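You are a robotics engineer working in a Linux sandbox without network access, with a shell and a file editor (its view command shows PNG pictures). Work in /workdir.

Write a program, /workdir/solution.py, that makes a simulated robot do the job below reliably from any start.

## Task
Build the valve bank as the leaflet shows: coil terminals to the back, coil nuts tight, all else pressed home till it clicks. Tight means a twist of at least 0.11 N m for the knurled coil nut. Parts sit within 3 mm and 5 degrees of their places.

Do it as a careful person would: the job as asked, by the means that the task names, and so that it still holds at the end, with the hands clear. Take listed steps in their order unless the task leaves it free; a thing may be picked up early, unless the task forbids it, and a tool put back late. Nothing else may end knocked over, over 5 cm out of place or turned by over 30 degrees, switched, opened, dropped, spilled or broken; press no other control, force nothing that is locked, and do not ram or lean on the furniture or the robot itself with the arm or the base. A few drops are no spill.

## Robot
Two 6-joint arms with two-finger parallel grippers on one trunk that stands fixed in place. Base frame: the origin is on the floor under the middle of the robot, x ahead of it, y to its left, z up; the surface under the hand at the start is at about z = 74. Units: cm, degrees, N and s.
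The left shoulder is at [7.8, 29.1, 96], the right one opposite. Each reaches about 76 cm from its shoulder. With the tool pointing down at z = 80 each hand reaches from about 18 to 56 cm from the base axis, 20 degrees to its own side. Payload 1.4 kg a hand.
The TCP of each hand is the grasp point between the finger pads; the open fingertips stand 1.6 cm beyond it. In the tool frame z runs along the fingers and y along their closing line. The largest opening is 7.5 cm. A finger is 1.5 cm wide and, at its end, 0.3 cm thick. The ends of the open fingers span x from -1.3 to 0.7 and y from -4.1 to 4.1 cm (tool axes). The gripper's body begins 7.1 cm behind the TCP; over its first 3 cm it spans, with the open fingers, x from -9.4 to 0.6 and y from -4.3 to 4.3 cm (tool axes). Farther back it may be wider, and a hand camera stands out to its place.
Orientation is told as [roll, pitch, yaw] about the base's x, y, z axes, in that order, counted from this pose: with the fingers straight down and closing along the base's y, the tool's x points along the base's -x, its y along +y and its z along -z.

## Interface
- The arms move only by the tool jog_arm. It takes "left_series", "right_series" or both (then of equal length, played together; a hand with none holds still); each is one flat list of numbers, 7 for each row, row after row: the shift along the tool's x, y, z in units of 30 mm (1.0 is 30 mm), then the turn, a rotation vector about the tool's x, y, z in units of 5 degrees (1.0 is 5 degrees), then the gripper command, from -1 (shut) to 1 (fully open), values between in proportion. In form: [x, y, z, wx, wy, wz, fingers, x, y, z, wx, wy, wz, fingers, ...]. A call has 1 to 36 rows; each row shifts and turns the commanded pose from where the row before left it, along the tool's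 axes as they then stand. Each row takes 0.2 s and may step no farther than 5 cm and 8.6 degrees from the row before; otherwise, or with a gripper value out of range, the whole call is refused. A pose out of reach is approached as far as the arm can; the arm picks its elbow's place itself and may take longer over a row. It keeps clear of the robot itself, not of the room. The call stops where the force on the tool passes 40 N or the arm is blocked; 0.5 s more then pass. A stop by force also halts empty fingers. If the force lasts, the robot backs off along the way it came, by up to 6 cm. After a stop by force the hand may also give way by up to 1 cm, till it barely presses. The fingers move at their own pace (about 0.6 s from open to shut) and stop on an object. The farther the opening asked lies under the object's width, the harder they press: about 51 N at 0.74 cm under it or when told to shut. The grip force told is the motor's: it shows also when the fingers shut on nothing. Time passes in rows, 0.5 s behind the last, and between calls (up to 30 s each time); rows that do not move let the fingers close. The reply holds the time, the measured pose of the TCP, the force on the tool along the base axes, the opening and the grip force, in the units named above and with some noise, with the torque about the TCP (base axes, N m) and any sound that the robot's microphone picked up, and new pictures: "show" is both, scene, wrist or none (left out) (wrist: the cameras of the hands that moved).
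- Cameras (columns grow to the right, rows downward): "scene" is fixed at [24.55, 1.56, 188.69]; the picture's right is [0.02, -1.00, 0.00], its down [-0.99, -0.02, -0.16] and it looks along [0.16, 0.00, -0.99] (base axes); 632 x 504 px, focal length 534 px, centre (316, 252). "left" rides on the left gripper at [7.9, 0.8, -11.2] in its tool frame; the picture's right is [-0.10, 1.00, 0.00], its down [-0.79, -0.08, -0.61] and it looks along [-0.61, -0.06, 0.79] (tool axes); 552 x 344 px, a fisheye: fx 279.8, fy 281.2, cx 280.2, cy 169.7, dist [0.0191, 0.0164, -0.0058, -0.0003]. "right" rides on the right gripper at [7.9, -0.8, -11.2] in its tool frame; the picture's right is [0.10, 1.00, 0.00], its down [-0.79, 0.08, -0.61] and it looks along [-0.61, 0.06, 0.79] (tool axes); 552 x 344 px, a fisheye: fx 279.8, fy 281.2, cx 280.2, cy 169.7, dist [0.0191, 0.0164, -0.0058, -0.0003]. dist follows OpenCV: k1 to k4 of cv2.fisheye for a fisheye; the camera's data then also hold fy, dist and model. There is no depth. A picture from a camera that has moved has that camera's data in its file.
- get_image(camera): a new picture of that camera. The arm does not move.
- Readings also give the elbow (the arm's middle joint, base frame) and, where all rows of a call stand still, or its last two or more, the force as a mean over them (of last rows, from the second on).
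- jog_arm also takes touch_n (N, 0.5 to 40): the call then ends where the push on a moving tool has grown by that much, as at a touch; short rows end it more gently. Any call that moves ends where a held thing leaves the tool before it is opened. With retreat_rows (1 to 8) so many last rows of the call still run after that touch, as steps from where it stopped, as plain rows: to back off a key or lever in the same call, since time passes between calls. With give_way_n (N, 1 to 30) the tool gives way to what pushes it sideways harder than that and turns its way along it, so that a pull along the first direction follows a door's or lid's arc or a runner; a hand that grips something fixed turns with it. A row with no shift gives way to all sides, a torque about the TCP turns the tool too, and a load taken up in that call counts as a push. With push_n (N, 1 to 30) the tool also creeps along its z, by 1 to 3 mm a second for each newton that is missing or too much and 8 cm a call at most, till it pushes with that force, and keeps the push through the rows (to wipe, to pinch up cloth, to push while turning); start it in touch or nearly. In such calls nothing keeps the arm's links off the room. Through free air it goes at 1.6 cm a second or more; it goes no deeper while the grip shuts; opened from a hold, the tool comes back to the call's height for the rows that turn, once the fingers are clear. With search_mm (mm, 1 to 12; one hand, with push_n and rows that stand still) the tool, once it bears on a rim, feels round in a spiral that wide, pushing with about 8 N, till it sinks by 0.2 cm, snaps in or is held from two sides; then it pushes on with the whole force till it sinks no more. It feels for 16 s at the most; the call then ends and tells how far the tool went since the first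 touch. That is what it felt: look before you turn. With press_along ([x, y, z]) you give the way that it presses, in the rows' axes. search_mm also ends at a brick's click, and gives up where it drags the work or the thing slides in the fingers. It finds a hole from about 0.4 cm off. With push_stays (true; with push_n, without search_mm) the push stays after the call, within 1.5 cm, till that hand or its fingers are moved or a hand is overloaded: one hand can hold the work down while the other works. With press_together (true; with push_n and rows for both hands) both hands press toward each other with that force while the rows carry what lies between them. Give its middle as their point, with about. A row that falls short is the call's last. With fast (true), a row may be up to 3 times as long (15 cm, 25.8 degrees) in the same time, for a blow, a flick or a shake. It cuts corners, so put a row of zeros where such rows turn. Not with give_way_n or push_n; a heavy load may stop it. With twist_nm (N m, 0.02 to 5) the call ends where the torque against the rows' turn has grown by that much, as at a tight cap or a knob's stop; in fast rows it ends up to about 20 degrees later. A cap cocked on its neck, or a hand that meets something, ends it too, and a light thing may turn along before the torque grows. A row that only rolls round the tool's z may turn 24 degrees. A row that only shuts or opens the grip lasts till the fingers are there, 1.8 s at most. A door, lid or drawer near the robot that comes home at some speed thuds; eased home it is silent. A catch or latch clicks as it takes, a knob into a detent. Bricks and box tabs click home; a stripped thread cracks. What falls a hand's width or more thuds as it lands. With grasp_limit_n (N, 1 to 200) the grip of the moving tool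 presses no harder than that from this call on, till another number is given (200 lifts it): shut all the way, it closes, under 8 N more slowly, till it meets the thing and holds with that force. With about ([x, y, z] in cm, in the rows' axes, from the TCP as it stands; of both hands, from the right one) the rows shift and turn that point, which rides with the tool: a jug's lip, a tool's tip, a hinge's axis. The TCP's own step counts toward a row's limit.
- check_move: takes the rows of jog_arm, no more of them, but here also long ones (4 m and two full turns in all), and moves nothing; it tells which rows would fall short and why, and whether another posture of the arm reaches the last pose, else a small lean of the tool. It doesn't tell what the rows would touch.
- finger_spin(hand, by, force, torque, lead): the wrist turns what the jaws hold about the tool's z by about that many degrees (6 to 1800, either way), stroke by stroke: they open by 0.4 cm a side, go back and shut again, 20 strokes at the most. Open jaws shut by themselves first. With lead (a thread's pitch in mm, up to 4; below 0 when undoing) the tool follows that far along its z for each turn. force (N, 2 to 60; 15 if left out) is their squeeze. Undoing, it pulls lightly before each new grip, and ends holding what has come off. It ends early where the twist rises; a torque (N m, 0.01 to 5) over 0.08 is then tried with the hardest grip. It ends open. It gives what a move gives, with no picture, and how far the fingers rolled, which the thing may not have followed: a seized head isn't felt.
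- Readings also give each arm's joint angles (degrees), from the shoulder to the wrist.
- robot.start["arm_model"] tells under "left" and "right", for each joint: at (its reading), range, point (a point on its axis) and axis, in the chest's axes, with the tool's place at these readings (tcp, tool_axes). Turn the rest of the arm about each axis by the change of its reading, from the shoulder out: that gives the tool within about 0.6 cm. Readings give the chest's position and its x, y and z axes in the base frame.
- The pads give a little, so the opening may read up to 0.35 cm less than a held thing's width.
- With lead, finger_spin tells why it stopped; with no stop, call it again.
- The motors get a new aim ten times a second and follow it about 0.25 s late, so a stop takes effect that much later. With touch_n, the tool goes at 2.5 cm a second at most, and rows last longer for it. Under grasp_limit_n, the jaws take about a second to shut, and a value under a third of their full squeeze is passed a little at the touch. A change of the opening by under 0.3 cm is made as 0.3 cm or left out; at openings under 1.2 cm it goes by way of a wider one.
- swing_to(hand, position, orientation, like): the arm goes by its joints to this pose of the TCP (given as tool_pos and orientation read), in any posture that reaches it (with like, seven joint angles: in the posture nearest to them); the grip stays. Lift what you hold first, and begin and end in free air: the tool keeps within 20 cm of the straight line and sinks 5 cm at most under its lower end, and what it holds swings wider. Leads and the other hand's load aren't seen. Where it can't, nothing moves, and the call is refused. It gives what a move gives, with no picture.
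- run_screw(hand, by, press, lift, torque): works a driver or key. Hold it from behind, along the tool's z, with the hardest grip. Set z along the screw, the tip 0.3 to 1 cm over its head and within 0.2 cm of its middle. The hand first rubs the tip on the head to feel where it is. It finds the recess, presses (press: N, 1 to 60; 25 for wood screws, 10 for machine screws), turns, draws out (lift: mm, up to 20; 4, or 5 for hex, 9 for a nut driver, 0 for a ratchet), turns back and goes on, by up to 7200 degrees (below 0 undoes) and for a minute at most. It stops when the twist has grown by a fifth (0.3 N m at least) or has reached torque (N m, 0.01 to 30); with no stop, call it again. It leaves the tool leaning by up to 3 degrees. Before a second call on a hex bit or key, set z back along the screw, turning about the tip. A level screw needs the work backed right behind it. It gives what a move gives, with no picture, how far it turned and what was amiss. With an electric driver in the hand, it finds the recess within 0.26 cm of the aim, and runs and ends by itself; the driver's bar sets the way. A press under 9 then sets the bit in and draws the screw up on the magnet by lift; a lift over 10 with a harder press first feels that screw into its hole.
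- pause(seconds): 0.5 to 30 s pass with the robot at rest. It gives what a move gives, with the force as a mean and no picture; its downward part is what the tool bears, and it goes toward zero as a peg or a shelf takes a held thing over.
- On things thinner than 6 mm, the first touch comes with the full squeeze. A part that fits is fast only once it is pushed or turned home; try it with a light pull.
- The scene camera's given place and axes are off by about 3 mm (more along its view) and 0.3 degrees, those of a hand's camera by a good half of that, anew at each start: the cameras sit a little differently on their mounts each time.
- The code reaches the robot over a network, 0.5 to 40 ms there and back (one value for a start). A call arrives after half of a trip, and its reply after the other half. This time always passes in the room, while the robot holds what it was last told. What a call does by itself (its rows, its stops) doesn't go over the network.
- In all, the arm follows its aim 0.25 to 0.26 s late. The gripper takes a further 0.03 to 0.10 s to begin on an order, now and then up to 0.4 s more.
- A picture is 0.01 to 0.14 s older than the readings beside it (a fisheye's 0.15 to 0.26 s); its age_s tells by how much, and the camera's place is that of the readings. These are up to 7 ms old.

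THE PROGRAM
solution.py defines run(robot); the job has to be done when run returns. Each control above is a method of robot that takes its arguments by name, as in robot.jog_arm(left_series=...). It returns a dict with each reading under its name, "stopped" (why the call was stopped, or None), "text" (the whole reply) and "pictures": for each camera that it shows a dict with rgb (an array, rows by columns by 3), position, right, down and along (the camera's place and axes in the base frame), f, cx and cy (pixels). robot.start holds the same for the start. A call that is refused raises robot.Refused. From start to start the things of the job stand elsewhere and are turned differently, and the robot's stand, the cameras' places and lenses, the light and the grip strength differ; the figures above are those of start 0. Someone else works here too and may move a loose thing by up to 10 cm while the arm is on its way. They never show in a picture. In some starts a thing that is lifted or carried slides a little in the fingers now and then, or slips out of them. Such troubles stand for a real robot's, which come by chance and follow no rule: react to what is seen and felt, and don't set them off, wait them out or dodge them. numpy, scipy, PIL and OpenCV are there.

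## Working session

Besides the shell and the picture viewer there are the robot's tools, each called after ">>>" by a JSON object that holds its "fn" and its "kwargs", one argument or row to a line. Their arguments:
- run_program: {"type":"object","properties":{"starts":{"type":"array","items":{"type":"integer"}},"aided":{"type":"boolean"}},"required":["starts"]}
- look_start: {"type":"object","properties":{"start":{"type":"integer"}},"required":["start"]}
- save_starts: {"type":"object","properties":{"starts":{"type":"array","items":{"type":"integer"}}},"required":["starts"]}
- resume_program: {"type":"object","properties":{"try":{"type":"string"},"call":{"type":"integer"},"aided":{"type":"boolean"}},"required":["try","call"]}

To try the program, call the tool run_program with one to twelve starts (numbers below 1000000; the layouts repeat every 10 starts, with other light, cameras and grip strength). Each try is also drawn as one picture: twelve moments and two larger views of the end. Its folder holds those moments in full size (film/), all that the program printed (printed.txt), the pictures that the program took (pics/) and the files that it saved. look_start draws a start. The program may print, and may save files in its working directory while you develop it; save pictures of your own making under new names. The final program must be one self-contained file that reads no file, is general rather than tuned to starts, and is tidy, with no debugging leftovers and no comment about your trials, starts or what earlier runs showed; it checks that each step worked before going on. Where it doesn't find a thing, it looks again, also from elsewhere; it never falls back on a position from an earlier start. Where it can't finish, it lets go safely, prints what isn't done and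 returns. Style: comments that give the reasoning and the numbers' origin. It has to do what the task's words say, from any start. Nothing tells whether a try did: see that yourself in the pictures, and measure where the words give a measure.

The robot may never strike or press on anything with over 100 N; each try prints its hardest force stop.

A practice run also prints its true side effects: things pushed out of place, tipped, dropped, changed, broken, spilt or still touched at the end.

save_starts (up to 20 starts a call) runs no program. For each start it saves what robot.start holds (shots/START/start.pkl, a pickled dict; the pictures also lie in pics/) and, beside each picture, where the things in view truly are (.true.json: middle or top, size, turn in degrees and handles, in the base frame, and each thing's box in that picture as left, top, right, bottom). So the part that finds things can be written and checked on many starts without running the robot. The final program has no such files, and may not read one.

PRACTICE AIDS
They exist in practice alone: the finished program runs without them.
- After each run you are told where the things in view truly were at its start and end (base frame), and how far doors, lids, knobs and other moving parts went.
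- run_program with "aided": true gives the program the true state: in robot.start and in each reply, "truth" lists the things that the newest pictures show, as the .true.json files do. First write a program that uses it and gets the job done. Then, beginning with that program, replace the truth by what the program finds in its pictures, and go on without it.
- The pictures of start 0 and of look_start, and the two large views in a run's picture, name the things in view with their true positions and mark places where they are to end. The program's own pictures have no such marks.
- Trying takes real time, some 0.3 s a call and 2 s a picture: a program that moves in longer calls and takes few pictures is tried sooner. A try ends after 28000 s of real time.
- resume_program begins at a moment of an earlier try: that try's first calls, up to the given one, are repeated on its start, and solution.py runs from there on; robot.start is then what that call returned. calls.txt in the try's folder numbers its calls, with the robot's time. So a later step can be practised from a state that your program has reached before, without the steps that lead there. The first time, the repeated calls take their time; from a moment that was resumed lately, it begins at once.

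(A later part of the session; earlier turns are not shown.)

View /workdir/v/m.png

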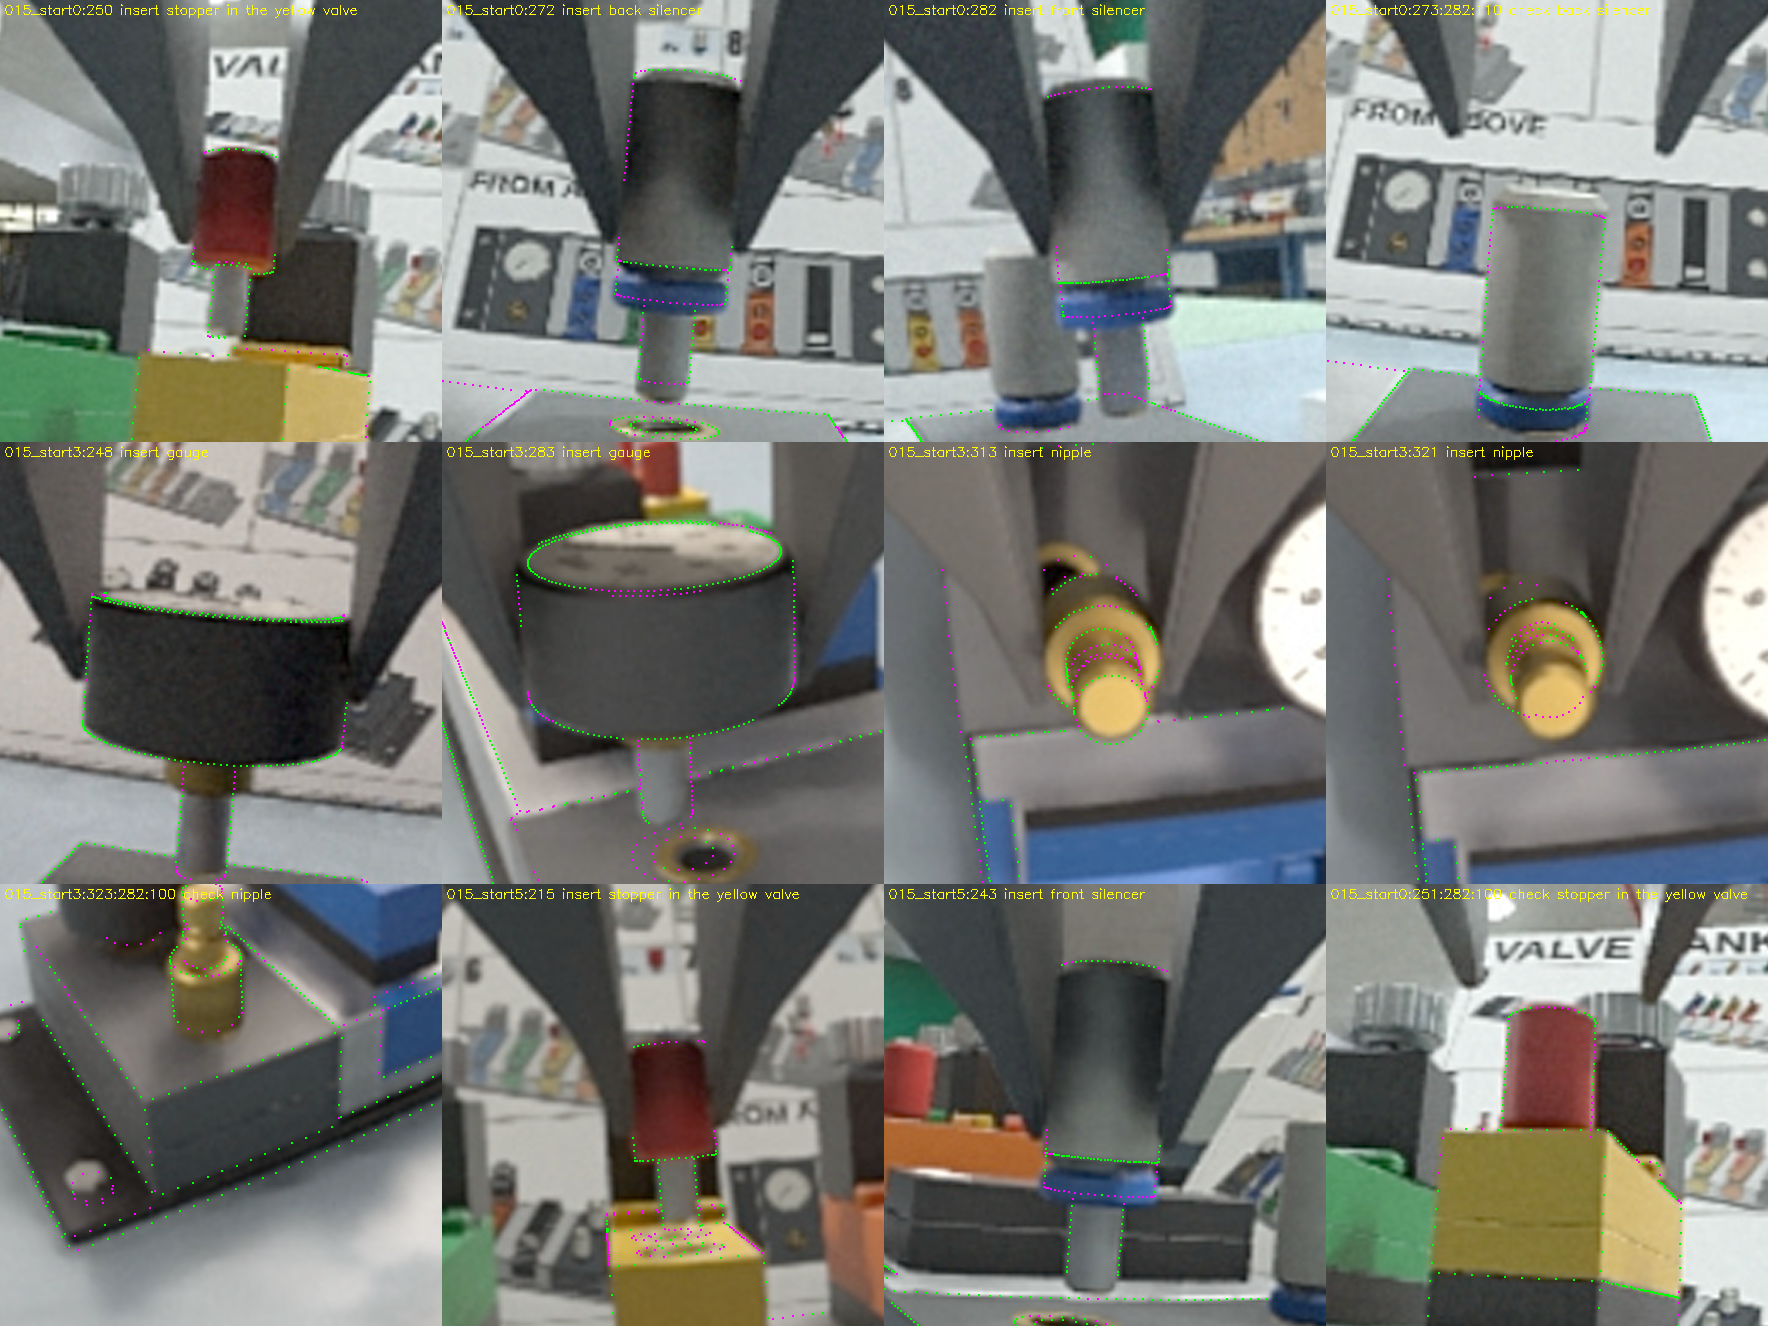

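```bash
cd /workdir; ls; wc -l src/*.py; cat src/a_head.py src/b_shape.py
```

```text
__pycache__
dev
pics
runs
shots
solution.py
src
start0
v
    74 src/a_head.py
   182 src/b_shape.py
   259 src/c_see.py
   360 src/e_arm.py
    97 src/f_room.py
   245 src/g_plan.py
   415 src/h_hand.py
   270 src/i_job.py
  1902 total
"""Builds the valve bank of the leaflet with two soft arms and their hand cameras."""
import functools
import itertools

import cv2
import numpy as np
from scipy import fft, ndimage
from scipy.spatial import ConvexHull
from scipy.spatial.transform import Rotation

TABLE = 74.0                      # cm, the bench top (task sheet)
EX, EY, EZ = np.eye(3)


# ---------------------------------------------------------------- poses
# A pose is a 4 x 4 matrix in cm; angles are in degrees. Most helpers take stacks of them.

def turn(vector):
    vector = np.asarray(vector, float)
    flat = Rotation.from_rotvec(np.radians(vector.reshape(-1, 3))).as_matrix()
    return flat.reshape(vector.shape[:-1] + (3, 3))


def turn_of(matrix):
    return np.degrees(Rotation.from_matrix(matrix[..., :3, :3]).as_rotvec())


def pose(rotation=np.eye(3), place=(0, 0, 0)):
    rotation, place = np.asarray(rotation, float), np.asarray(place, float)
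    out = np.zeros(np.broadcast_shapes(rotation.shape[:-2], place.shape[:-1]) + (4, 4))
    out[..., :3, :3], out[..., :3, 3], out[..., 3, 3] = rotation, place, 1
    return out


def shift(*xyz):
    return pose(place=xyz[0] if len(xyz) == 1 else xyz)


def spin(axis, angle):
    return pose(turn(np.multiply.outer(angle, axis)))


def inverse(m):
    back = np.swapaxes(m[..., :3, :3], -1, -2)
    return pose(back, -(back @ m[..., :3, 3:])[..., 0])


def carry(m, points):
    """Points of a pose's own frame, in the outer frame."""
    points = np.asarray(points, float)
    return points @ np.swapaxes(m[..., :3, :3], -1, -2) + (m[..., None, :3, 3] if m.ndim > 2 else m[:3, 3])


def gap(a, b):
    """Shift and turn, in the outer axes, that lead from pose a to pose b."""
    return np.r_[b[:3, 3] - a[:3, 3], turn_of(b[:3, :3] @ a[:3, :3].T)]


def moved(m, step):
    """The pose after such a shift and turn."""
    return pose(turn(step[3:]) @ m[:3, :3], m[:3, 3] + step[:3])


def unit(v):
    return v / np.maximum(np.linalg.norm(v, axis=-1, keepdims=True), 1e-9)


def norm(v):
    return np.linalg.norm(v, axis=-1)


class Snag(Exception):
    """A step did not work out; the caller looks again and tries anew."""



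# ---------------------------------------------------------------- shapes
# Typical RGB of each material beside the bench's, and how much its log brightness varies with light and gloss.
PAINTS = {"bench": (149, 165, 177, 0.2), "black": (52, 53, 54, 0.42), "hole": (28, 28, 28, 0.65),
          "grey": (92, 93, 94, 0.3), "white": (220, 219, 215, 0.25), "cream": (188, 185, 176, 0.33),
          "steel": (150, 151, 152, 0.48), "brass": (132, 111, 58, 0.42), "blue": (60, 95, 162, 0.28),
          "green": (68, 148, 93, 0.28), "yellow": (228, 186, 66, 0.24), "orange": (220, 122, 76, 0.26),
          "red": (160, 55, 52, 0.28), "paper": (172, 171, 168, 0.15)}
PAINT = {name: k for k, name in enumerate(PAINTS)}
COLOUR = np.log(np.array([p[:3] for p in PAINTS.values()], np.float32) + 25)
SIDES = [(0, 1, 2), (4, 6, 5), (0, 4, 1), (2, 3, 6), (0, 2, 4), (1, 5, 3)]
RIMS = np.array([(a, a | bit) for a in range(8) for bit in (1, 2, 4) if not a & bit])


def wedge(paint, *levels):
    """A six-sided block between two rectangles, each given as (x range, y range, z)."""
    return paint, np.array([(x, y, z) for xs, ys, z in levels for y in sorted(ys) for x in sorted(xs)], float)


def box(paint, xs, ys, zs):
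    return wedge(paint, (xs, ys, zs[0]), (xs, ys, zs[1]))


def peg(paint, radius, zs, x=0.0, y=0.0):
    return paint, np.array([x, y, radius, *zs], float)


def both(half):
    return -half, half


class Solid:
    """A rigid shape of blocks and upright cylinders."""

    def __init__(self, *pieces):
        blocks, pegs = [[p for p in pieces if p[1].ndim == n] for n in (2, 1)]
        self.paints = np.array([PAINT[p[0]] for p in blocks + pegs])
        self.corners = np.array([p[1] for p in blocks]).reshape(-1, 8, 3)
        self.pegs = np.array([p[1] for p in pegs]).reshape(-1, 5)
        a, b, c = np.moveaxis(self.corners[:, SIDES], 2, 0)
        self.normals = unit(np.cross(c - a, b - a)).reshape(-1, 3)
        self.offsets = (self.normals * a.reshape(-1, 3)).sum(axis=1)
        self.points = np.vstack([self.outline(np.array([99.0, 0, 0]), 0.25)[0], self.corners.reshape(-1, 3)])
        self.middle = (self.points.min(axis=0) + self.points.max(axis=0)) / 2
        self.radius = norm(self.points - self.middle).max() + 0.05

    def cast(self, eyes, rays):
        """Distance to each ray's first hit (inf for none), the paint there and a number for the face."""
        eyes, rays = np.atleast_2d(eyes), np.where(np.abs(rays) < 1e-7, 1e-7, rays)
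        rate = (rays @ self.normals.T).reshape(len(rays), -1, 6) + 1e-12
        reach = (self.offsets - eyes @ self.normals.T).reshape(len(eyes), -1, 6) / rate
        entry = np.where(rate < 0, reach, -np.inf)
        near, face, far = entry.max(axis=2), entry.argmax(axis=2), np.where(rate > 0, reach, np.inf).min(axis=2)
        off, flat = eyes[:, None, :2] - self.pegs[:, :2], (rays[:, :2] ** 2).sum(axis=1)[:, None]
        along = off[..., 0] * rays[:, :1] + off[..., 1] * rays[:, 1:2]
        square = along ** 2 - flat * ((off ** 2).sum(axis=2) - self.pegs[:, 2] ** 2)
        root = np.sqrt(np.maximum(square, 0))
        low, high = [(self.pegs[:, k] - eyes[:, 2:]) / rays[:, 2:] for k in (3, 4)]
        mantle, lid = np.where(square > 0, (-along - root) / flat, np.inf), np.minimum(low, high)
        near, face = np.hstack([near, np.maximum(mantle, lid)]), np.hstack([face, mantle > lid])
        far = np.hstack([far, np.minimum((root - along) / flat, np.maximum(low, high))])
        near[(near > far) | (near < 0)] = np.inf
        piece, ray = near.argmin(axis=1), np.arange(len(rays))
        return near[ray, piece], self.paints[piece], face[ray, piece]

    def outline(self, eye, step):
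        """Points and directions along all edges, and along the cylinders' contours as seen from the eye."""
        ends, points, ways = [self.corners[:, RIMS].reshape(-1, 2, 3)], [], []
        for x, y, radius, low, high in self.pegs:
            angle = np.linspace(0, 2 * np.pi, max(8, int(2 * np.pi * radius / step)), endpoint=False) + 0.1
            ring = np.column_stack([np.cos(angle), np.sin(angle), 0 * angle])
            for z in (low, high) if high - low > 0.05 else (high,):
                points.append(ring * radius + [x, y, z])
                ways.append(np.cross(EZ, ring))
            spread = np.arccos(radius / max(np.hypot(eye[0] - x, eye[1] - y), radius))
            angles = np.arctan2(eye[1] - y, eye[0] - x) + np.array([spread, -spread])
            ends.append([[(x + radius * np.cos(a), y + radius * np.sin(a), z) for z in (low, high)] for a in angles])
        ends = np.vstack(ends)
        span = ends[:, 1] - ends[:, 0]
        counts = np.where(norm(span) < 0.12, 0, np.maximum(norm(span) // step, 1)).astype(int)
        line = np.repeat(np.arange(len(ends)), counts)
        share = (np.arange(len(line)) - (np.cumsum(counts) - counts)[line] + 0.5) / counts[line]
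        return np.vstack(points + [ends[line, 0] + span[line] * share[:, None]]), np.vstack(ways + [unit(span[line])])


def trace(things, eye, rays):
    """As Solid.cast, for a list of (solid, pose) and rays from one eye; the bench lies behind it all."""
    best, paints, faces = np.full(len(rays), np.inf), np.zeros(len(rays), int), np.full(len(rays), -1)
    for solid, place in things:
        to = carry(place, solid.middle) - eye
        close = np.flatnonzero(to @ to - (rays @ to) ** 2 < solid.radius ** 2)
        for some in np.array_split(close, len(close) // 4000 + 1) if len(close) else []:
            far, paint, face = solid.cast(carry(inverse(place), eye), rays[some] @ place[:3, :3])
            wins = far < best[some]
            best[some[wins]], paints[some[wins]], faces[some[wins]] = far[wins], paint[wins], face[wins]
    return best, paints, faces


# All sizes were measured by fitting these shapes to close-up pictures. Each frame is that of the finished
# bank: x to the back, y to the left, z up from the thing's underside.
DECK, PIN, END_PORT = 3.6, 0.8, (2.38, 14.78)                # the manifold's top, its pins, its end ports
BODY, TUBE, TIP, FRONT_PORT = 2.8, 2.4, 6.0, -2.7            # a valve's top, its tube's place and tip, its port
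COIL, NUT = 2.6, 1.2                                         # heights
COLOURS = ["blue", "green", "yellow", "orange", "black"]     # the stations from the left, as the leaflet shows
STATIONS = [9.6, 4.8, 0.0, -4.8, -9.6]


def manifold_shape():
    pieces = [box("white", both(4.54), both(12.32), (0.6, DECK)), box("black", both(5.01), both(19.93), (0.1, 0.6))]
    for side in (1, -1):
        pieces.append(box("grey", both(4.73), (side * 12.32, side * 17.54), (0.6, DECK + 0.02)))
        for x in both(END_PORT[0]):
            pieces += [peg("steel", 0.5, (0.6, 0.75), x * 1.6, side * 18.8), peg("brass", 0.82, (DECK, DECK + 0.03), x, side * END_PORT[1]),
                       peg("hole", 0.5, (DECK, DECK + 0.035), x, side * END_PORT[1])]
    for paint, y in zip(COLOURS, STATIONS):
        pieces += [peg("black", 0.34, (DECK, DECK + 0.01), x - 0.05, y) for x in (-1, 0, 1)]
        pieces += [peg("steel", 0.4, (DECK, DECK + PIN), -2.34, y), peg("steel", 0.25, (DECK, DECK + 0.66), 2.05, y),
                   box(paint, (-4.55, -3.95), (y - 1.4, y + 1.4), (DECK - 2.21, DECK + 0.01))]
    return Solid(*pieces)


def valve_shape(paint):
    ports = [peg(ring, radius, (BODY, BODY + rise), x) for x in (FRONT_PORT, -0.8)
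             for ring, radius, rise in (("white", 0.67, 0.01), ("hole", 0.39, 0.02))]
    return Solid(box("black", both(3.8), both(1.1), (0, 0.9)), box(paint, both(3.8), both(1.1), (0.9, BODY)),
                 box(paint, (0.47, 1.0), both(1.08), (BODY, 3.1)), peg("steel", 0.39, (BODY, 5.3), TUBE),
                 peg("steel", 0.36, (5.3, TIP), TUBE), *ports)


def turned_shape(*steps):
    """A stack of cylinders, each given as paint, radius and the height of its top."""
    return Solid(*[peg(paint, radius, (low, high)) for (paint, radius, high), low in zip(steps, [0] + [s[2] for s in steps])])


def finger_shape(width):
    """The two wedge fingers at an opening, in the tool's frame."""
    # Place along z, the far edge's x, and the thickness; the camera's side is flat, at x = 0.63.
    levels = [(-6.3, -6.0, 2.4), (-5.11, -4.87, 2.3), (-1.1, -2.52, 0.67), (1.46, -0.63, 0.245)]
    return Solid(*[wedge("black", *[((x, 0.63), (side * width / 2, side * (width / 2 + thick)), z) for z, x, thick in pair])
                   for side in (1, -1) for pair in zip(levels, levels[1:])])


RAIL = Solid(box("black", (-9.4, 1.2), both(5.0), (-12.0, -6.3)))


class Kind:
    """A kind of thing: its shape, its most telling paint, and its poses at rest with its middle over the origin.

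    downs are the ways, in its own frame, that may point down; the first few (usual) are the common ones.
    """

    def __init__(self, name, paint, solid, downs=(-EZ,), usual=1, round_=False):
        self.name, self.paint, self.solid, self.usual, self.round = name, paint, solid, usual, round_
        self.downs, self.rests, self.bulk = unit(np.array(downs, float)), [], ConvexHull(solid.points).volume
        for down in self.downs:
            axis = np.cross(EZ, down) if abs(down[2]) < 0.999 else EX
            rest = spin(unit(axis), np.degrees(np.arccos(-down[2])))
            middle, low = carry(rest, solid.middle), carry(rest, solid.points)[:, 2].min()
            self.rests.append(shift(-middle[0], -middle[1], -low) @ rest)


PLATFORM = Kind("platform", "black", Solid(box("black", (-9.0, 16.3), both(44.0), (TABLE, 85.5))))     # the robot's own
MANIFOLD = Kind("manifold", "white", manifold_shape())
RACK = Kind("rack", "white", Solid(box("white", both(4.35), both(7.5), (0, 2.0)),
                                   *[peg("grey", 0.4, (2.0, 2.01), x, y) for x in both(2.68) for y in (-5.25, 0, 5.25)]))
LEAFLET = Kind("leaflet", "paper", Solid(wedge("paper", ((0, 0.4), both(20.8), 0), ((15.0, 15.4), both(20.8), 26.2))))
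VALVES = [Kind(c + " valve", c, valve_shape(c), [-EZ, EY, -EY, EX, -EX, (-3.2, 0, 5.85)], 3) for c in COLOURS[:4]]
PLATE = Kind("plate", "black", Solid(box("black", both(3.8), both(1.1), (0, 1.78)),
                                     box("white", (-3.45, -2.62), both(0.81), (1.78, 1.79))), [-EZ, EY, -EY, EZ, EX, -EX])
COIL_KIND = Kind("coil", "black", Solid(box("black", both(1.3), both(1.07), (0.03, 2.55)), peg("hole", 0.47, (2.55, 2.56)),
                                        peg("hole", 0.47, (0.02, 0.03)), box("white", (1.3, 2.08), both(0.76), (0.8, 2.54)),
                                        *[box("brass", (2.08, 2.68), (y - 0.05, y + 0.05), (1.35, 1.87)) for y in both(0.4)]),
                 [-EZ, EY, -EY, EZ, -EX])
NUT_KIND = Kind("nut", "hole", Solid(peg("steel", 1.0, (0, NUT)), peg("hole", 0.41, (-0.01, NUT + 0.01))), [-EZ, EX], round_=True)
STOPPER = Kind("stopper", "red", turned_shape(("steel", 0.28, 1.08), ("red", 0.63, 2.8)), [EX, EZ], round_=True)
SILENCER = Kind("silencer", "cream", turned_shape(("steel", 0.39, 1.25), ("blue", 0.84, 1.76), ("cream", 0.86, 4.6)),
                [EX, EZ], round_=True)
NIPPLE = Kind("nipple", "brass", turned_shape(("steel", 0.39, 1.3), ("brass", 0.85, 3.05), ("brass", 0.51, 3.75),
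                                              ("brass", 0.38, 4.15), ("brass", 0.47, 4.85)), [EX], round_=True)
GAUGE = Kind("gauge", "white", turned_shape(("steel", 0.39, 2.25), ("black", 1.95, 4.17), ("white", 1.78, 4.18)),
             [-EZ, (2.25, 0, -1.56), EX, EZ], 2, round_=True)
```

```bash
cd /workdir; cat src/e_arm.py
```

```text
# ---------------------------------------------------------------- the arms
# Link lengths, from robot.start["arm_model"]: the shoulder is 2 cm off the first joint's axis,
# then come the upper arm, the cranked forearm, the wrist link and the TCP, 4.41 cm off the roll axis.
SHOULDER, UPPER, FORE, WRIST = 2.0, 26.4, np.array([24.5, 6.0]), 7.4
TCP = pose([[0, 0, 1], [0, 1, 0], [-1, 0, 0]], [16.63, 0, -4.41])
DOWN = pose(np.diag([-1.0, 1.0, -1.0]))             # the tool pose that reads [0, 0, 0]
JOINTS = [0, 1, 3, 4, 5, 6]                         # the third of the seven readings is a dummy
# Degrees by which each joint stops short of its aim (friction), and its droop, as the readings show them.
STICK = np.array([0.25, 1.35, 0.95, 0.75, 0.78, 0.82])
DROOP = np.array([0.0, 0.25, 0.2, 0.0, 0.0, 0.0])
# Share of that lag by which a link trails its own motor, as the hand camera shows it; of any more lag, FLEX.
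GIVE, FLEX = np.array([0.50, 0.06, 0.05, 0.18, 0.25, 0.52]), 0.08
# A pulse of one row starts to move a wrist joint at this many degrees, and moves it by this share of the rest.
PULSE_START, PULSE_GAIN = np.array([1.6, 1.25, 1.15]), np.array([0.68, 0.45, 0.45])
SPRING = np.array([80.0, 80, 80, 11, 10, 7])              # N m per radian that the aim leads, from the force readings
PARK = np.array([95.0, -5.0, 105.0, 75.0, 0.0, 0.0])   # pointing sideways, out of the scene camera's way


class Arm:
    """One arm: kinematics, moves that allow for friction, and a running estimate of its true pose.

    Joint angles are kept with the signs of the right arm and with the wrist's 90 degrees taken off.
    """

    def __init__(self, robot, side):
        self.robot, self.side = robot, side
        model, chest = robot.start["arm_model"][side], np.array(robot.start["chest position"])
        mirror = np.sign(model["axis"][0][2])
        self.signs = np.array([mirror, 1, 1, 1, -mirror, mirror])
        self.zero = np.array([0, 0, 0, 0, 90.0, 0])
        self.limits = np.sort((np.array(model["range"])[JOINTS].T - self.zero) * self.signs, axis=0)
        self.base = chest + [model["point"][0][0], model["point"][0][1], model["point"][1][2]]
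        self.outward = np.sign(self.base[1])
        self.grip, self.q, self.heard, self.halted = 1.0, None, "", ""
        self.fits = [] #DEBUG
        self.edges = np.array([-STICK, STICK]) - DROOP          # how far the aim must lead to move a joint either way
        self.pulses = np.array([PULSE_START, PULSE_START])
        # Unknowns of the true pose and their spread: 6 joint offsets, sag of three joints, GIVE's error,
        # the shoulder's place, the camera's mount, and a remainder that holds only near the last look.
        self.spread = np.r_[1.0, 1.0, 1.5, 2.0, 1.5, 3.0, [0.08, 0.15, 0.5], [0.15, 0.04, 0.04, 0.1, 0.15, 0.15],
                            [0.6] * 3, [0.15] * 3, [0.2] * 3, [0.12] * 3, [0.25] * 3]
        self.errors, self.doubt = np.zeros(len(self.spread)), np.diag(self.spread ** 2)
        self.note(robot.start)
        self.aim = self.q.copy()
        self.aim_pose = self.read.copy()
        self.mount = inverse(self.read) @ Picture(robot.start["pictures"][side]).pose

    def frames(self, q):
        """Poses of the six joints and of the TCP."""
        q = np.asarray(q, float)
        out = [shift(self.base) @ spin(EZ, q[..., 0])]
        for link, axis, angle in (((SHOULDER, 0, 0), EY, q[..., 1]), ((0, 0, UPPER), EY, q[..., 2] - 90),
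                                  ((FORE[0], 0, FORE[1]), EY, q[..., 3]), ((WRIST, 0, 0), EZ, q[..., 4]),
                                  ((0, 0, 0), EX, q[..., 5])):
            out.append(out[-1] @ pose(turn(np.multiply.outer(angle, axis)), link))
        return out + [out[-1] @ TCP]

    def forward(self, q):
        return self.frames(q)[-1]

    def jacobian(self, q):
        """cm and degrees at the TCP for each degree of each joint."""
        frames = np.array(self.frames(q))
        axes = frames[np.arange(6), :3, [2, 1, 1, 1, 2, 0]]
        return np.vstack([np.radians(np.cross(axes, frames[6, :3, 3] - frames[:6, :3, 3])).T, axes.T])

    def solve(self, tool):
        """Joint angles (elbow up) for TCP poses; NaN where the arm is too short."""
        hand = tool @ inverse(TCP)
        wrist = hand[..., :3, 3] - self.base
        q1 = np.degrees(np.arctan2(wrist[..., 1], wrist[..., 0]))
        r = turn(np.multiply.outer(-q1, EZ)) @ hand[..., :3, :3]
        pitch = np.arctan2(-r[..., 2, 0], r[..., 0, 0])
        q5 = np.degrees(np.arcsin(np.clip(r[..., 1, 0], -1, 1)))
        q6 = np.degrees(np.arctan2(-r[..., 1, 2], r[..., 1, 1]))
        out = norm(wrist[..., :2]) - SHOULDER - WRIST * np.cos(pitch)
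        up = wrist[..., 2] + WRIST * np.sin(pitch)
        fore, crank = norm(FORE), np.arctan2(FORE[0], FORE[1])
        cosine = (out ** 2 + up ** 2 - UPPER ** 2 - fore ** 2) / (2 * UPPER * fore)
        bend = np.arccos(np.where(np.abs(cosine) < 1, cosine, np.nan))
        q2 = np.degrees(np.arctan2(out, up) - np.arctan2(fore * np.sin(bend), UPPER + fore * np.cos(bend)))
        q3 = np.degrees(bend - crank) + 90
        return np.stack([q1, q2, q3, np.degrees(pitch) - q2 - q3 + 90, q5, q6], axis=-1)

    def room(self, q):
        """Degrees left to the nearest joint limit; the elbow's is where it is nearly straight."""
        low = np.maximum(self.limits[0], [-125, -30, 20, -88, -70, -118])
        high = np.minimum(self.limits[1], [125, 118, 150, 88, 70, 118])
        return np.nan_to_num(np.minimum(q - low, high - q), nan=-99).min(axis=-1)

    # -- the true pose

    def bias(self, q, errors):
        """What the links' angles have beyond the readings; the sag grows with each joint's lever."""
        reach = np.radians(np.cumsum(q[..., 1:4], axis=-1))
        lever = np.stack([9 * np.sin(reach[..., 0]) + 5 * np.sin(reach[..., 1]), 5 * np.sin(reach[..., 1]),
                          np.sin(reach[..., 2])], axis=-1)
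        out = np.broadcast_to(errors[:6], q.shape).copy()
        out[..., 1:4] += (errors[6:9] + [0.06, 0.1, 0.5]) * lever
        return out

    def true_pose(self, q, lag=0.0, errors=None):
        e = self.errors if errors is None else errors
        play = np.clip(lag, -1.4 * STICK, 1.4 * STICK)
        tool = self.forward(q + self.bias(q, e) + (GIVE + e[9:15]) * play + FLEX * (lag - play))
        return pose(turn(e[27:30]) @ tool[..., :3, :3], tool[..., :3, 3] + e[15:18] + e[24:27])

    def lens(self, errors=None):
        """The camera in the tool's frame."""
        return moved(self.mount, (self.errors if errors is None else errors)[18:24])

    @property
    def tool(self):
        return self.true_pose(self.q, self.q - self.aim)

    def joints_for(self, tool):
        """The readings at which the tool truly has this pose."""
        e = self.errors
        links = self.solve(pose(turn(-e[27:30]) @ tool[..., :3, :3], tool[..., :3, 3] - e[15:18] - e[24:27]))
        return links - self.bias(links - self.bias(links, e), e)

    def observe(self, picture, things, others, centre, slack, guess=(0, 0, 0), carried=False, least=0.35):
        """Fits things in a picture, and shares what is amiss between the arm's unknowns and their own slack.

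        This is a Kalman update. It gives the fit, whose motion then leads to the things' true poses, or None.
        """
        tool = self.tool

        def seen(e):
            now = self.true_pose(self.q, self.q - self.aim, e)
            motion = picture.pose @ inverse(now @ self.lens(e)) @ (now @ inverse(tool) if carried else np.eye(4))
            return gap(shift(centre), motion @ shift(centre))

        picture.pose = tool @ self.lens()
        slope = np.array([seen(self.errors + 1e-3 * d) for d in np.eye(len(self.errors))]).T / 1e-3
        doubt = slope @ self.doubt @ slope.T + slack
        reach = np.clip(2.5 * np.sqrt(np.trace(doubt[:3, :3])) * picture.focal[0] / norm(centre - picture.pose[:3, 3]), 5, 44)
        size = max(solid.radius for solid, _ in things)
        fit = Fit(picture, things, others, centre, doubt, 7 if np.any(guess) else reach, np.clip(size, 2, 5), guess)
        log('      obs',len(things),round(size,1),'reach',round(reach),'share',round(fit.share,2),fit.count,getattr(fit,'step',None)); self.fits.append(fit) #DEBUG
        if fit.share < least or fit.count < 20:
            return None
        gain = self.doubt @ slope.T @ np.linalg.inv(doubt)
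        self.errors = self.errors + gain @ fit.step
        self.doubt = self.doubt - gain @ (doubt - np.linalg.inv(np.linalg.inv(doubt) + fit.weight)) @ gain.T
        before, picture.pose = picture.pose, self.tool @ self.lens()
        fit.motion = picture.pose @ inverse(before) @ fit.motion
        return fit

    def note(self, reply):
        """Takes in a reply's readings."""
        self.reply, side = reply, self.side
        self.width = reply[side + "_grip_width"]
        rotation = Rotation.from_euler("xyz", reply[side + "_orientation"], degrees=True).as_matrix()
        self.read = pose(rotation, reply[side + "_tool_pos"]) @ DOWN
        q = (np.array(reply[side + "_joint angles"])[JOINTS] - self.zero) * self.signs
        # The joints are told to 0.1 degree only; the pose, told to 0.1 mm, refines them.
        slope, trust = self.jacobian(q), np.diag([9.0, 9, 9, 1, 1, 1])
        q = q + np.linalg.solve(slope.T @ trust @ slope + np.eye(6), slope.T @ trust @ gap(self.forward(q), self.read))
        if self.q is not None:
            # The remainder fades over some 20 degrees of joint travel.
            keep = np.ones(len(self.errors))
            keep[24:] = np.exp(-norm(q - self.q) / 20)
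            self.errors = self.errors * keep
            self.doubt = self.doubt * np.outer(keep, keep) + np.diag(self.spread ** 2 * (1 - keep ** 2))
        self.q = q

    # -- moving

    def send(self, aims, grip=None, rest=0, **options):
        """Plays joint aims as rows, then rest rows that stand still."""
        self.grip = self.grip if grip is None else grip
        rows, poses = [], [self.aim_pose]
        for tool in list(self.forward(np.array(aims))) if len(aims) else []:
            step = inverse(poses[-1]) @ tool
            rows.append(np.r_[step[:3, 3] / 3, turn_of(step) / 5, self.grip])
            poses.append(tool)
        rows += [np.r_[np.zeros(6), self.grip]] * rest
        poses += poses[-1:] * rest
        for first in range(0, len(rows), 36):
            series = [round(float(v), 5) for row in rows[first:first + 36] for v in row]
            self.note(self.robot.jog_arm(**{self.side + "_series": series}, **options))
            text = self.reply["text"]
            self.halted = self.reply["stopped"] or ("short" if "commanded pose is now" in text or "out of reach" in text else "")
            self.heard += " ".join(line for line in text.splitlines() if line.startswith("heard"))
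            if extra(self.reply): log('   !!',extra(self.reply)) #DEBUG
            if self.halted or "push_n" in options:
                return self.reset_aim()
            self.aim_pose = poses[min(first + 36, len(rows))]
            self.aim = self.solve(self.aim_pose)

    def reset_aim(self):
        """A stop or a push leaves the commanded pose unknown; a swing to where the tool already is sets it anew."""
        aim = self.forward(self.slack())
        angles = Rotation.from_matrix((aim @ DOWN)[:3, :3]).as_euler("xyz", degrees=True)
        try:
            self.note(self.robot.swing_to(hand=self.side, position=aim[:3, 3].tolist(), orientation=angles.tolist(),
                                          like=self.reply[self.side + "_joint angles"]))
        except self.robot.Refused:
            log('   REFUSED swing') #DEBUG
            aim = self.read
        self.aim_pose, self.aim = aim, self.solve(aim)

    def follow(self, path, speed=4.0, push=0.0, **options):
        """Runs through joint postures, leading each joint by its friction. speed is in cm a row, push in N downward."""
        aims, q, lead = [], self.q, np.clip(self.aim - self.q, *self.edges)
        for goal in path:
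            probe = self.forward(np.linspace(q, goal, 7))
            length = 6 * max(norm(np.diff(probe[:, :3, 3], axis=0)).max() / speed,
                             norm(turn_of(inverse(probe[:-1]) @ probe[1:])).max() / min(2 * speed, 7.0))
            count = max(1, int(np.ceil(length)))
            # A joint that hardly has to move is left as it is.
            lead = np.where(np.abs(goal - q) > 0.1, self.lead(goal - q), lead)
            aims += list(np.linspace(q, goal, count + 1)[1:] + lead + self.springs(goal, push, np.zeros(3)))
            q, way = goal, goal - q
        self.send(self.paced(aims), **options)
        if not self.halted and not push:
            # The lag scatters from move to move, so the rule follows it only slowly.
            self.edges += 0.12 * (self.aim - self.q - self.edges) * np.array([way < -0.3, way > 0.3])
            self.edges = np.clip(self.edges, *np.array([[-2 * STICK, 0.3 * STICK], [-0.3 * STICK, 2 * STICK]]) - DROOP)

    def lead(self, way):
        return np.where(way > 0, self.edges[1], self.edges[0])

    def paced(self, aims):
        """The aims within the joints' ranges and split into steps that a row may take."""
        out = [self.aim]
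        for aim in np.clip(aims, np.maximum(self.limits[0] + 0.5, [-180, -90, 16, -90, -90, -180]), self.limits[1] - 0.5):
            step = gap(*self.forward(np.array([out[-1], aim])))
            count = int(max(norm(step[:3]) / 4.7, norm(step[3:]) / 8.1)) + 1
            out += list(np.linspace(out[-1], aim, count + 1)[1:])
        return out[1:]

    def line(self, goal, step=1.0):
        """Joint postures along the straight line to a true TCP pose."""
        start = self.true_pose(self.q)
        way = gap(start, goal)
        count = int(max(norm(way[:3]) / step, norm(way[3:]) / (8 * step))) + 1
        path = self.joints_for(np.array([moved(start, way * k / count) for k in range(1, count + 1)]))
        if self.room(path).min() < -3:
            raise Snag("out of reach")
        return path

    def slope_at(self, point, q=None):
        """As jacobian, for a point that rides with the tool."""
        q = self.q if q is None else q
        slope = self.jacobian(q)
        slope[:3] += np.radians(np.cross(slope[3:].T, self.true_pose(q)[:3, :3] @ point)).T
        return slope

    def springs(self, q, force, point):
        """The lag at which the motors push a point that rides with the tool down with so many N."""
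        return np.degrees(-force * np.degrees(self.slope_at(point, q)[2]) / 100 / SPRING) if force else np.zeros(6)

    def slack(self):
        """The aim midway between the friction's edges, at which the aim's own scatter stirs no joint."""
        return self.q + self.edges.mean(axis=0)

    def over(self, goal, point, height):
        """The pose from which the shoulder alone swings a point of the tool down by height cm to the goal."""
        q = self.joints_for(goal)
        if self.room(q) < -3:
            raise Snag("out of reach")
        return self.true_pose(q + np.eye(6)[1] * height / self.slope_at(point, q)[2, 1])

    def raised(self, tool, height):
        """The pose so much higher: straight up, or as the shoulder lifts it where the arm is too short for that."""
        straight = shift(0, 0, height) @ tool
        if self.room(self.joints_for(straight)) > min(8, self.room(self.joints_for(tool)) - 2):
            return straight
        return self.over(tool, np.zeros(3), height)

    def poise(self, goal, point, height, within, twist):
        """Stops about height cm above a goal, where the shoulder alone swings a point of the tool onto its place.

        The big joints stick and jump by millimetres, so the last of the miss is taken out with pulses of the wrist.
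        twist is the turn about the vertical, in degrees, that does no harm. Tells whether the hand had to move.
        """
        over = self.over(goal, point, height)
        trust, runs = np.diag(np.array([within, within, np.inf, 2.0, 2.0, twist]) ** -2.0), 0
        for k in range(9):
            slope = self.slope_at(point)
            miss = gap(self.true_pose(self.q) @ shift(point), goal @ shift(point))
            above, arc = -miss[2], slope[:, 1] / slope[2, 1]
            miss, wrist = miss + arc * above, slope[:, 3:] - np.outer(arc, slope[2, 3:])
            log('      poise',above,miss,self.aim-self.q) #DEBUG
            if runs < 3 and (abs(above - 1.1 * height) > 0.8 * height or norm(miss[:2]) > 0.8 or norm(miss[3:5]) > 3):
                runs += 1
                self.follow(self.line(over), 1.0, rest=3)
            elif norm(miss[:2]) > within or abs(miss[5]) > twist:
                self.pulse(np.linalg.solve(wrist.T @ trust @ wrist + 0.3 * np.eye(3), wrist.T @ trust @ miss))
            else:
                break
            if self.halted:
                raise Snag("the arm was stopped")
        return k > 0

    def pulse(self, step):
        """Moves the wrist joints a little by a brief kick of their aims, and learns how hard a kick each needs."""
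        step = np.clip(step, -1.3, 1.3) * (np.abs(step) > 0.06)
        way, before = ((step > 0).astype(int), np.arange(3)), self.q
        kick = np.sign(step) * self.pulses[way] + step / PULSE_GAIN
        self.send(self.paced([self.slack() + np.r_[0, 0, 0, kick], self.slack() + np.r_[0, 0, 0, step]]))
        short = np.sign(step) * (step - (self.q - before)[3:])
        self.pulses[way] = np.clip(self.pulses[way] + 0.55 * short, 0.7, 3.2)
        log('      pulse',step,self.q-before,self.pulses.ravel()) #DEBUG

    def lower(self, depth, point):
        """Swings down by the shoulder alone; what the tool meets stops it softly, at about 3 N for each cm too many."""
        step = depth / -self.slope_at(point)[2, 1]
        aims = np.tile(self.slack(), (int(depth / 0.6) + 2, 1))
        aims[:, 1] = self.q[1] + self.edges[1, 1] + np.linspace(0, step, len(aims))
        self.send(self.paced(aims), rest=1)

    def relax(self):
        """Takes all push off, so that nothing jumps when the hand lets go; a loaded arm springs back in stages."""
        for _ in range(3):
            before = self.q
            self.send(self.paced([self.slack()]))
            if np.abs(self.q - before).max() < 0.3:
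                break

    def pressing(self, force, point):
        """The aim that pushes a point that rides with the tool down with so many N."""
        lag = self.springs(self.q, force, point)
        return self.q + lag + np.where(np.abs(lag) > 0.2, self.lead(lag), 0)

    def press(self, point, forces):
        """Pushes down harder step by step; tells whether something clicked home."""
        self.heard = ""
        for force in forces:
            if force <= 24:
                self.send(self.paced([self.pressing(force, point)]), rest=1)
            else:
                # Beyond some 25 N the arm counts itself as blocked, unless it is told to push.
                self.send([], rest=12, push_n=force, press_along=(-self.tool[2, :3]).tolist())
            log('      press',force,carry(self.tool,point),self.reply[self.side+'_ft_force'],self.width,self.heard,self.halted) #DEBUG
            if "snap" in self.heard or "click" in self.heard:
                return True
            if self.width < 0.3 and self.thing:
                break
        return False

    def open(self, width):
        self.send([], grip=min(width / 3.75 - 1, 1.0), rest=3)

    def shut(self, force=200):
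        self.send([], grip=-1.0, rest=3, grasp_limit_n=force)

    def look(self):
        """A picture at rest, with the best estimate of the camera's pose."""
        self.send(self.paced([self.slack()]), rest=1, show="wrist")
        pictures = self.reply["pictures"] or self.robot.get_image(camera=self.side)["pictures"]
        # Even at rest, the play in the joints lets the remainder drift a little from look to look.
        self.doubt[24:, 24:] += np.diag((0.15 * self.spread[24:]) ** 2)
        picture = Picture(pictures[self.side], self.tool @ self.lens())
        self.fits=[]; REC.append(dict(tag=TAG[0],t=self.reply['time'],side=self.side,held=getattr(self,'held',None),pic=small(pictures[self.side]),pose=picture.pose,tool=self.tool,q=self.q,aim=self.aim,width=self.width,truth=self.reply.get('truth'),fits=self.fits,errors=self.errors)); log('    look',len(REC)-1,TAG[0],self.reply['time']) #DEBUG
        return picture
```

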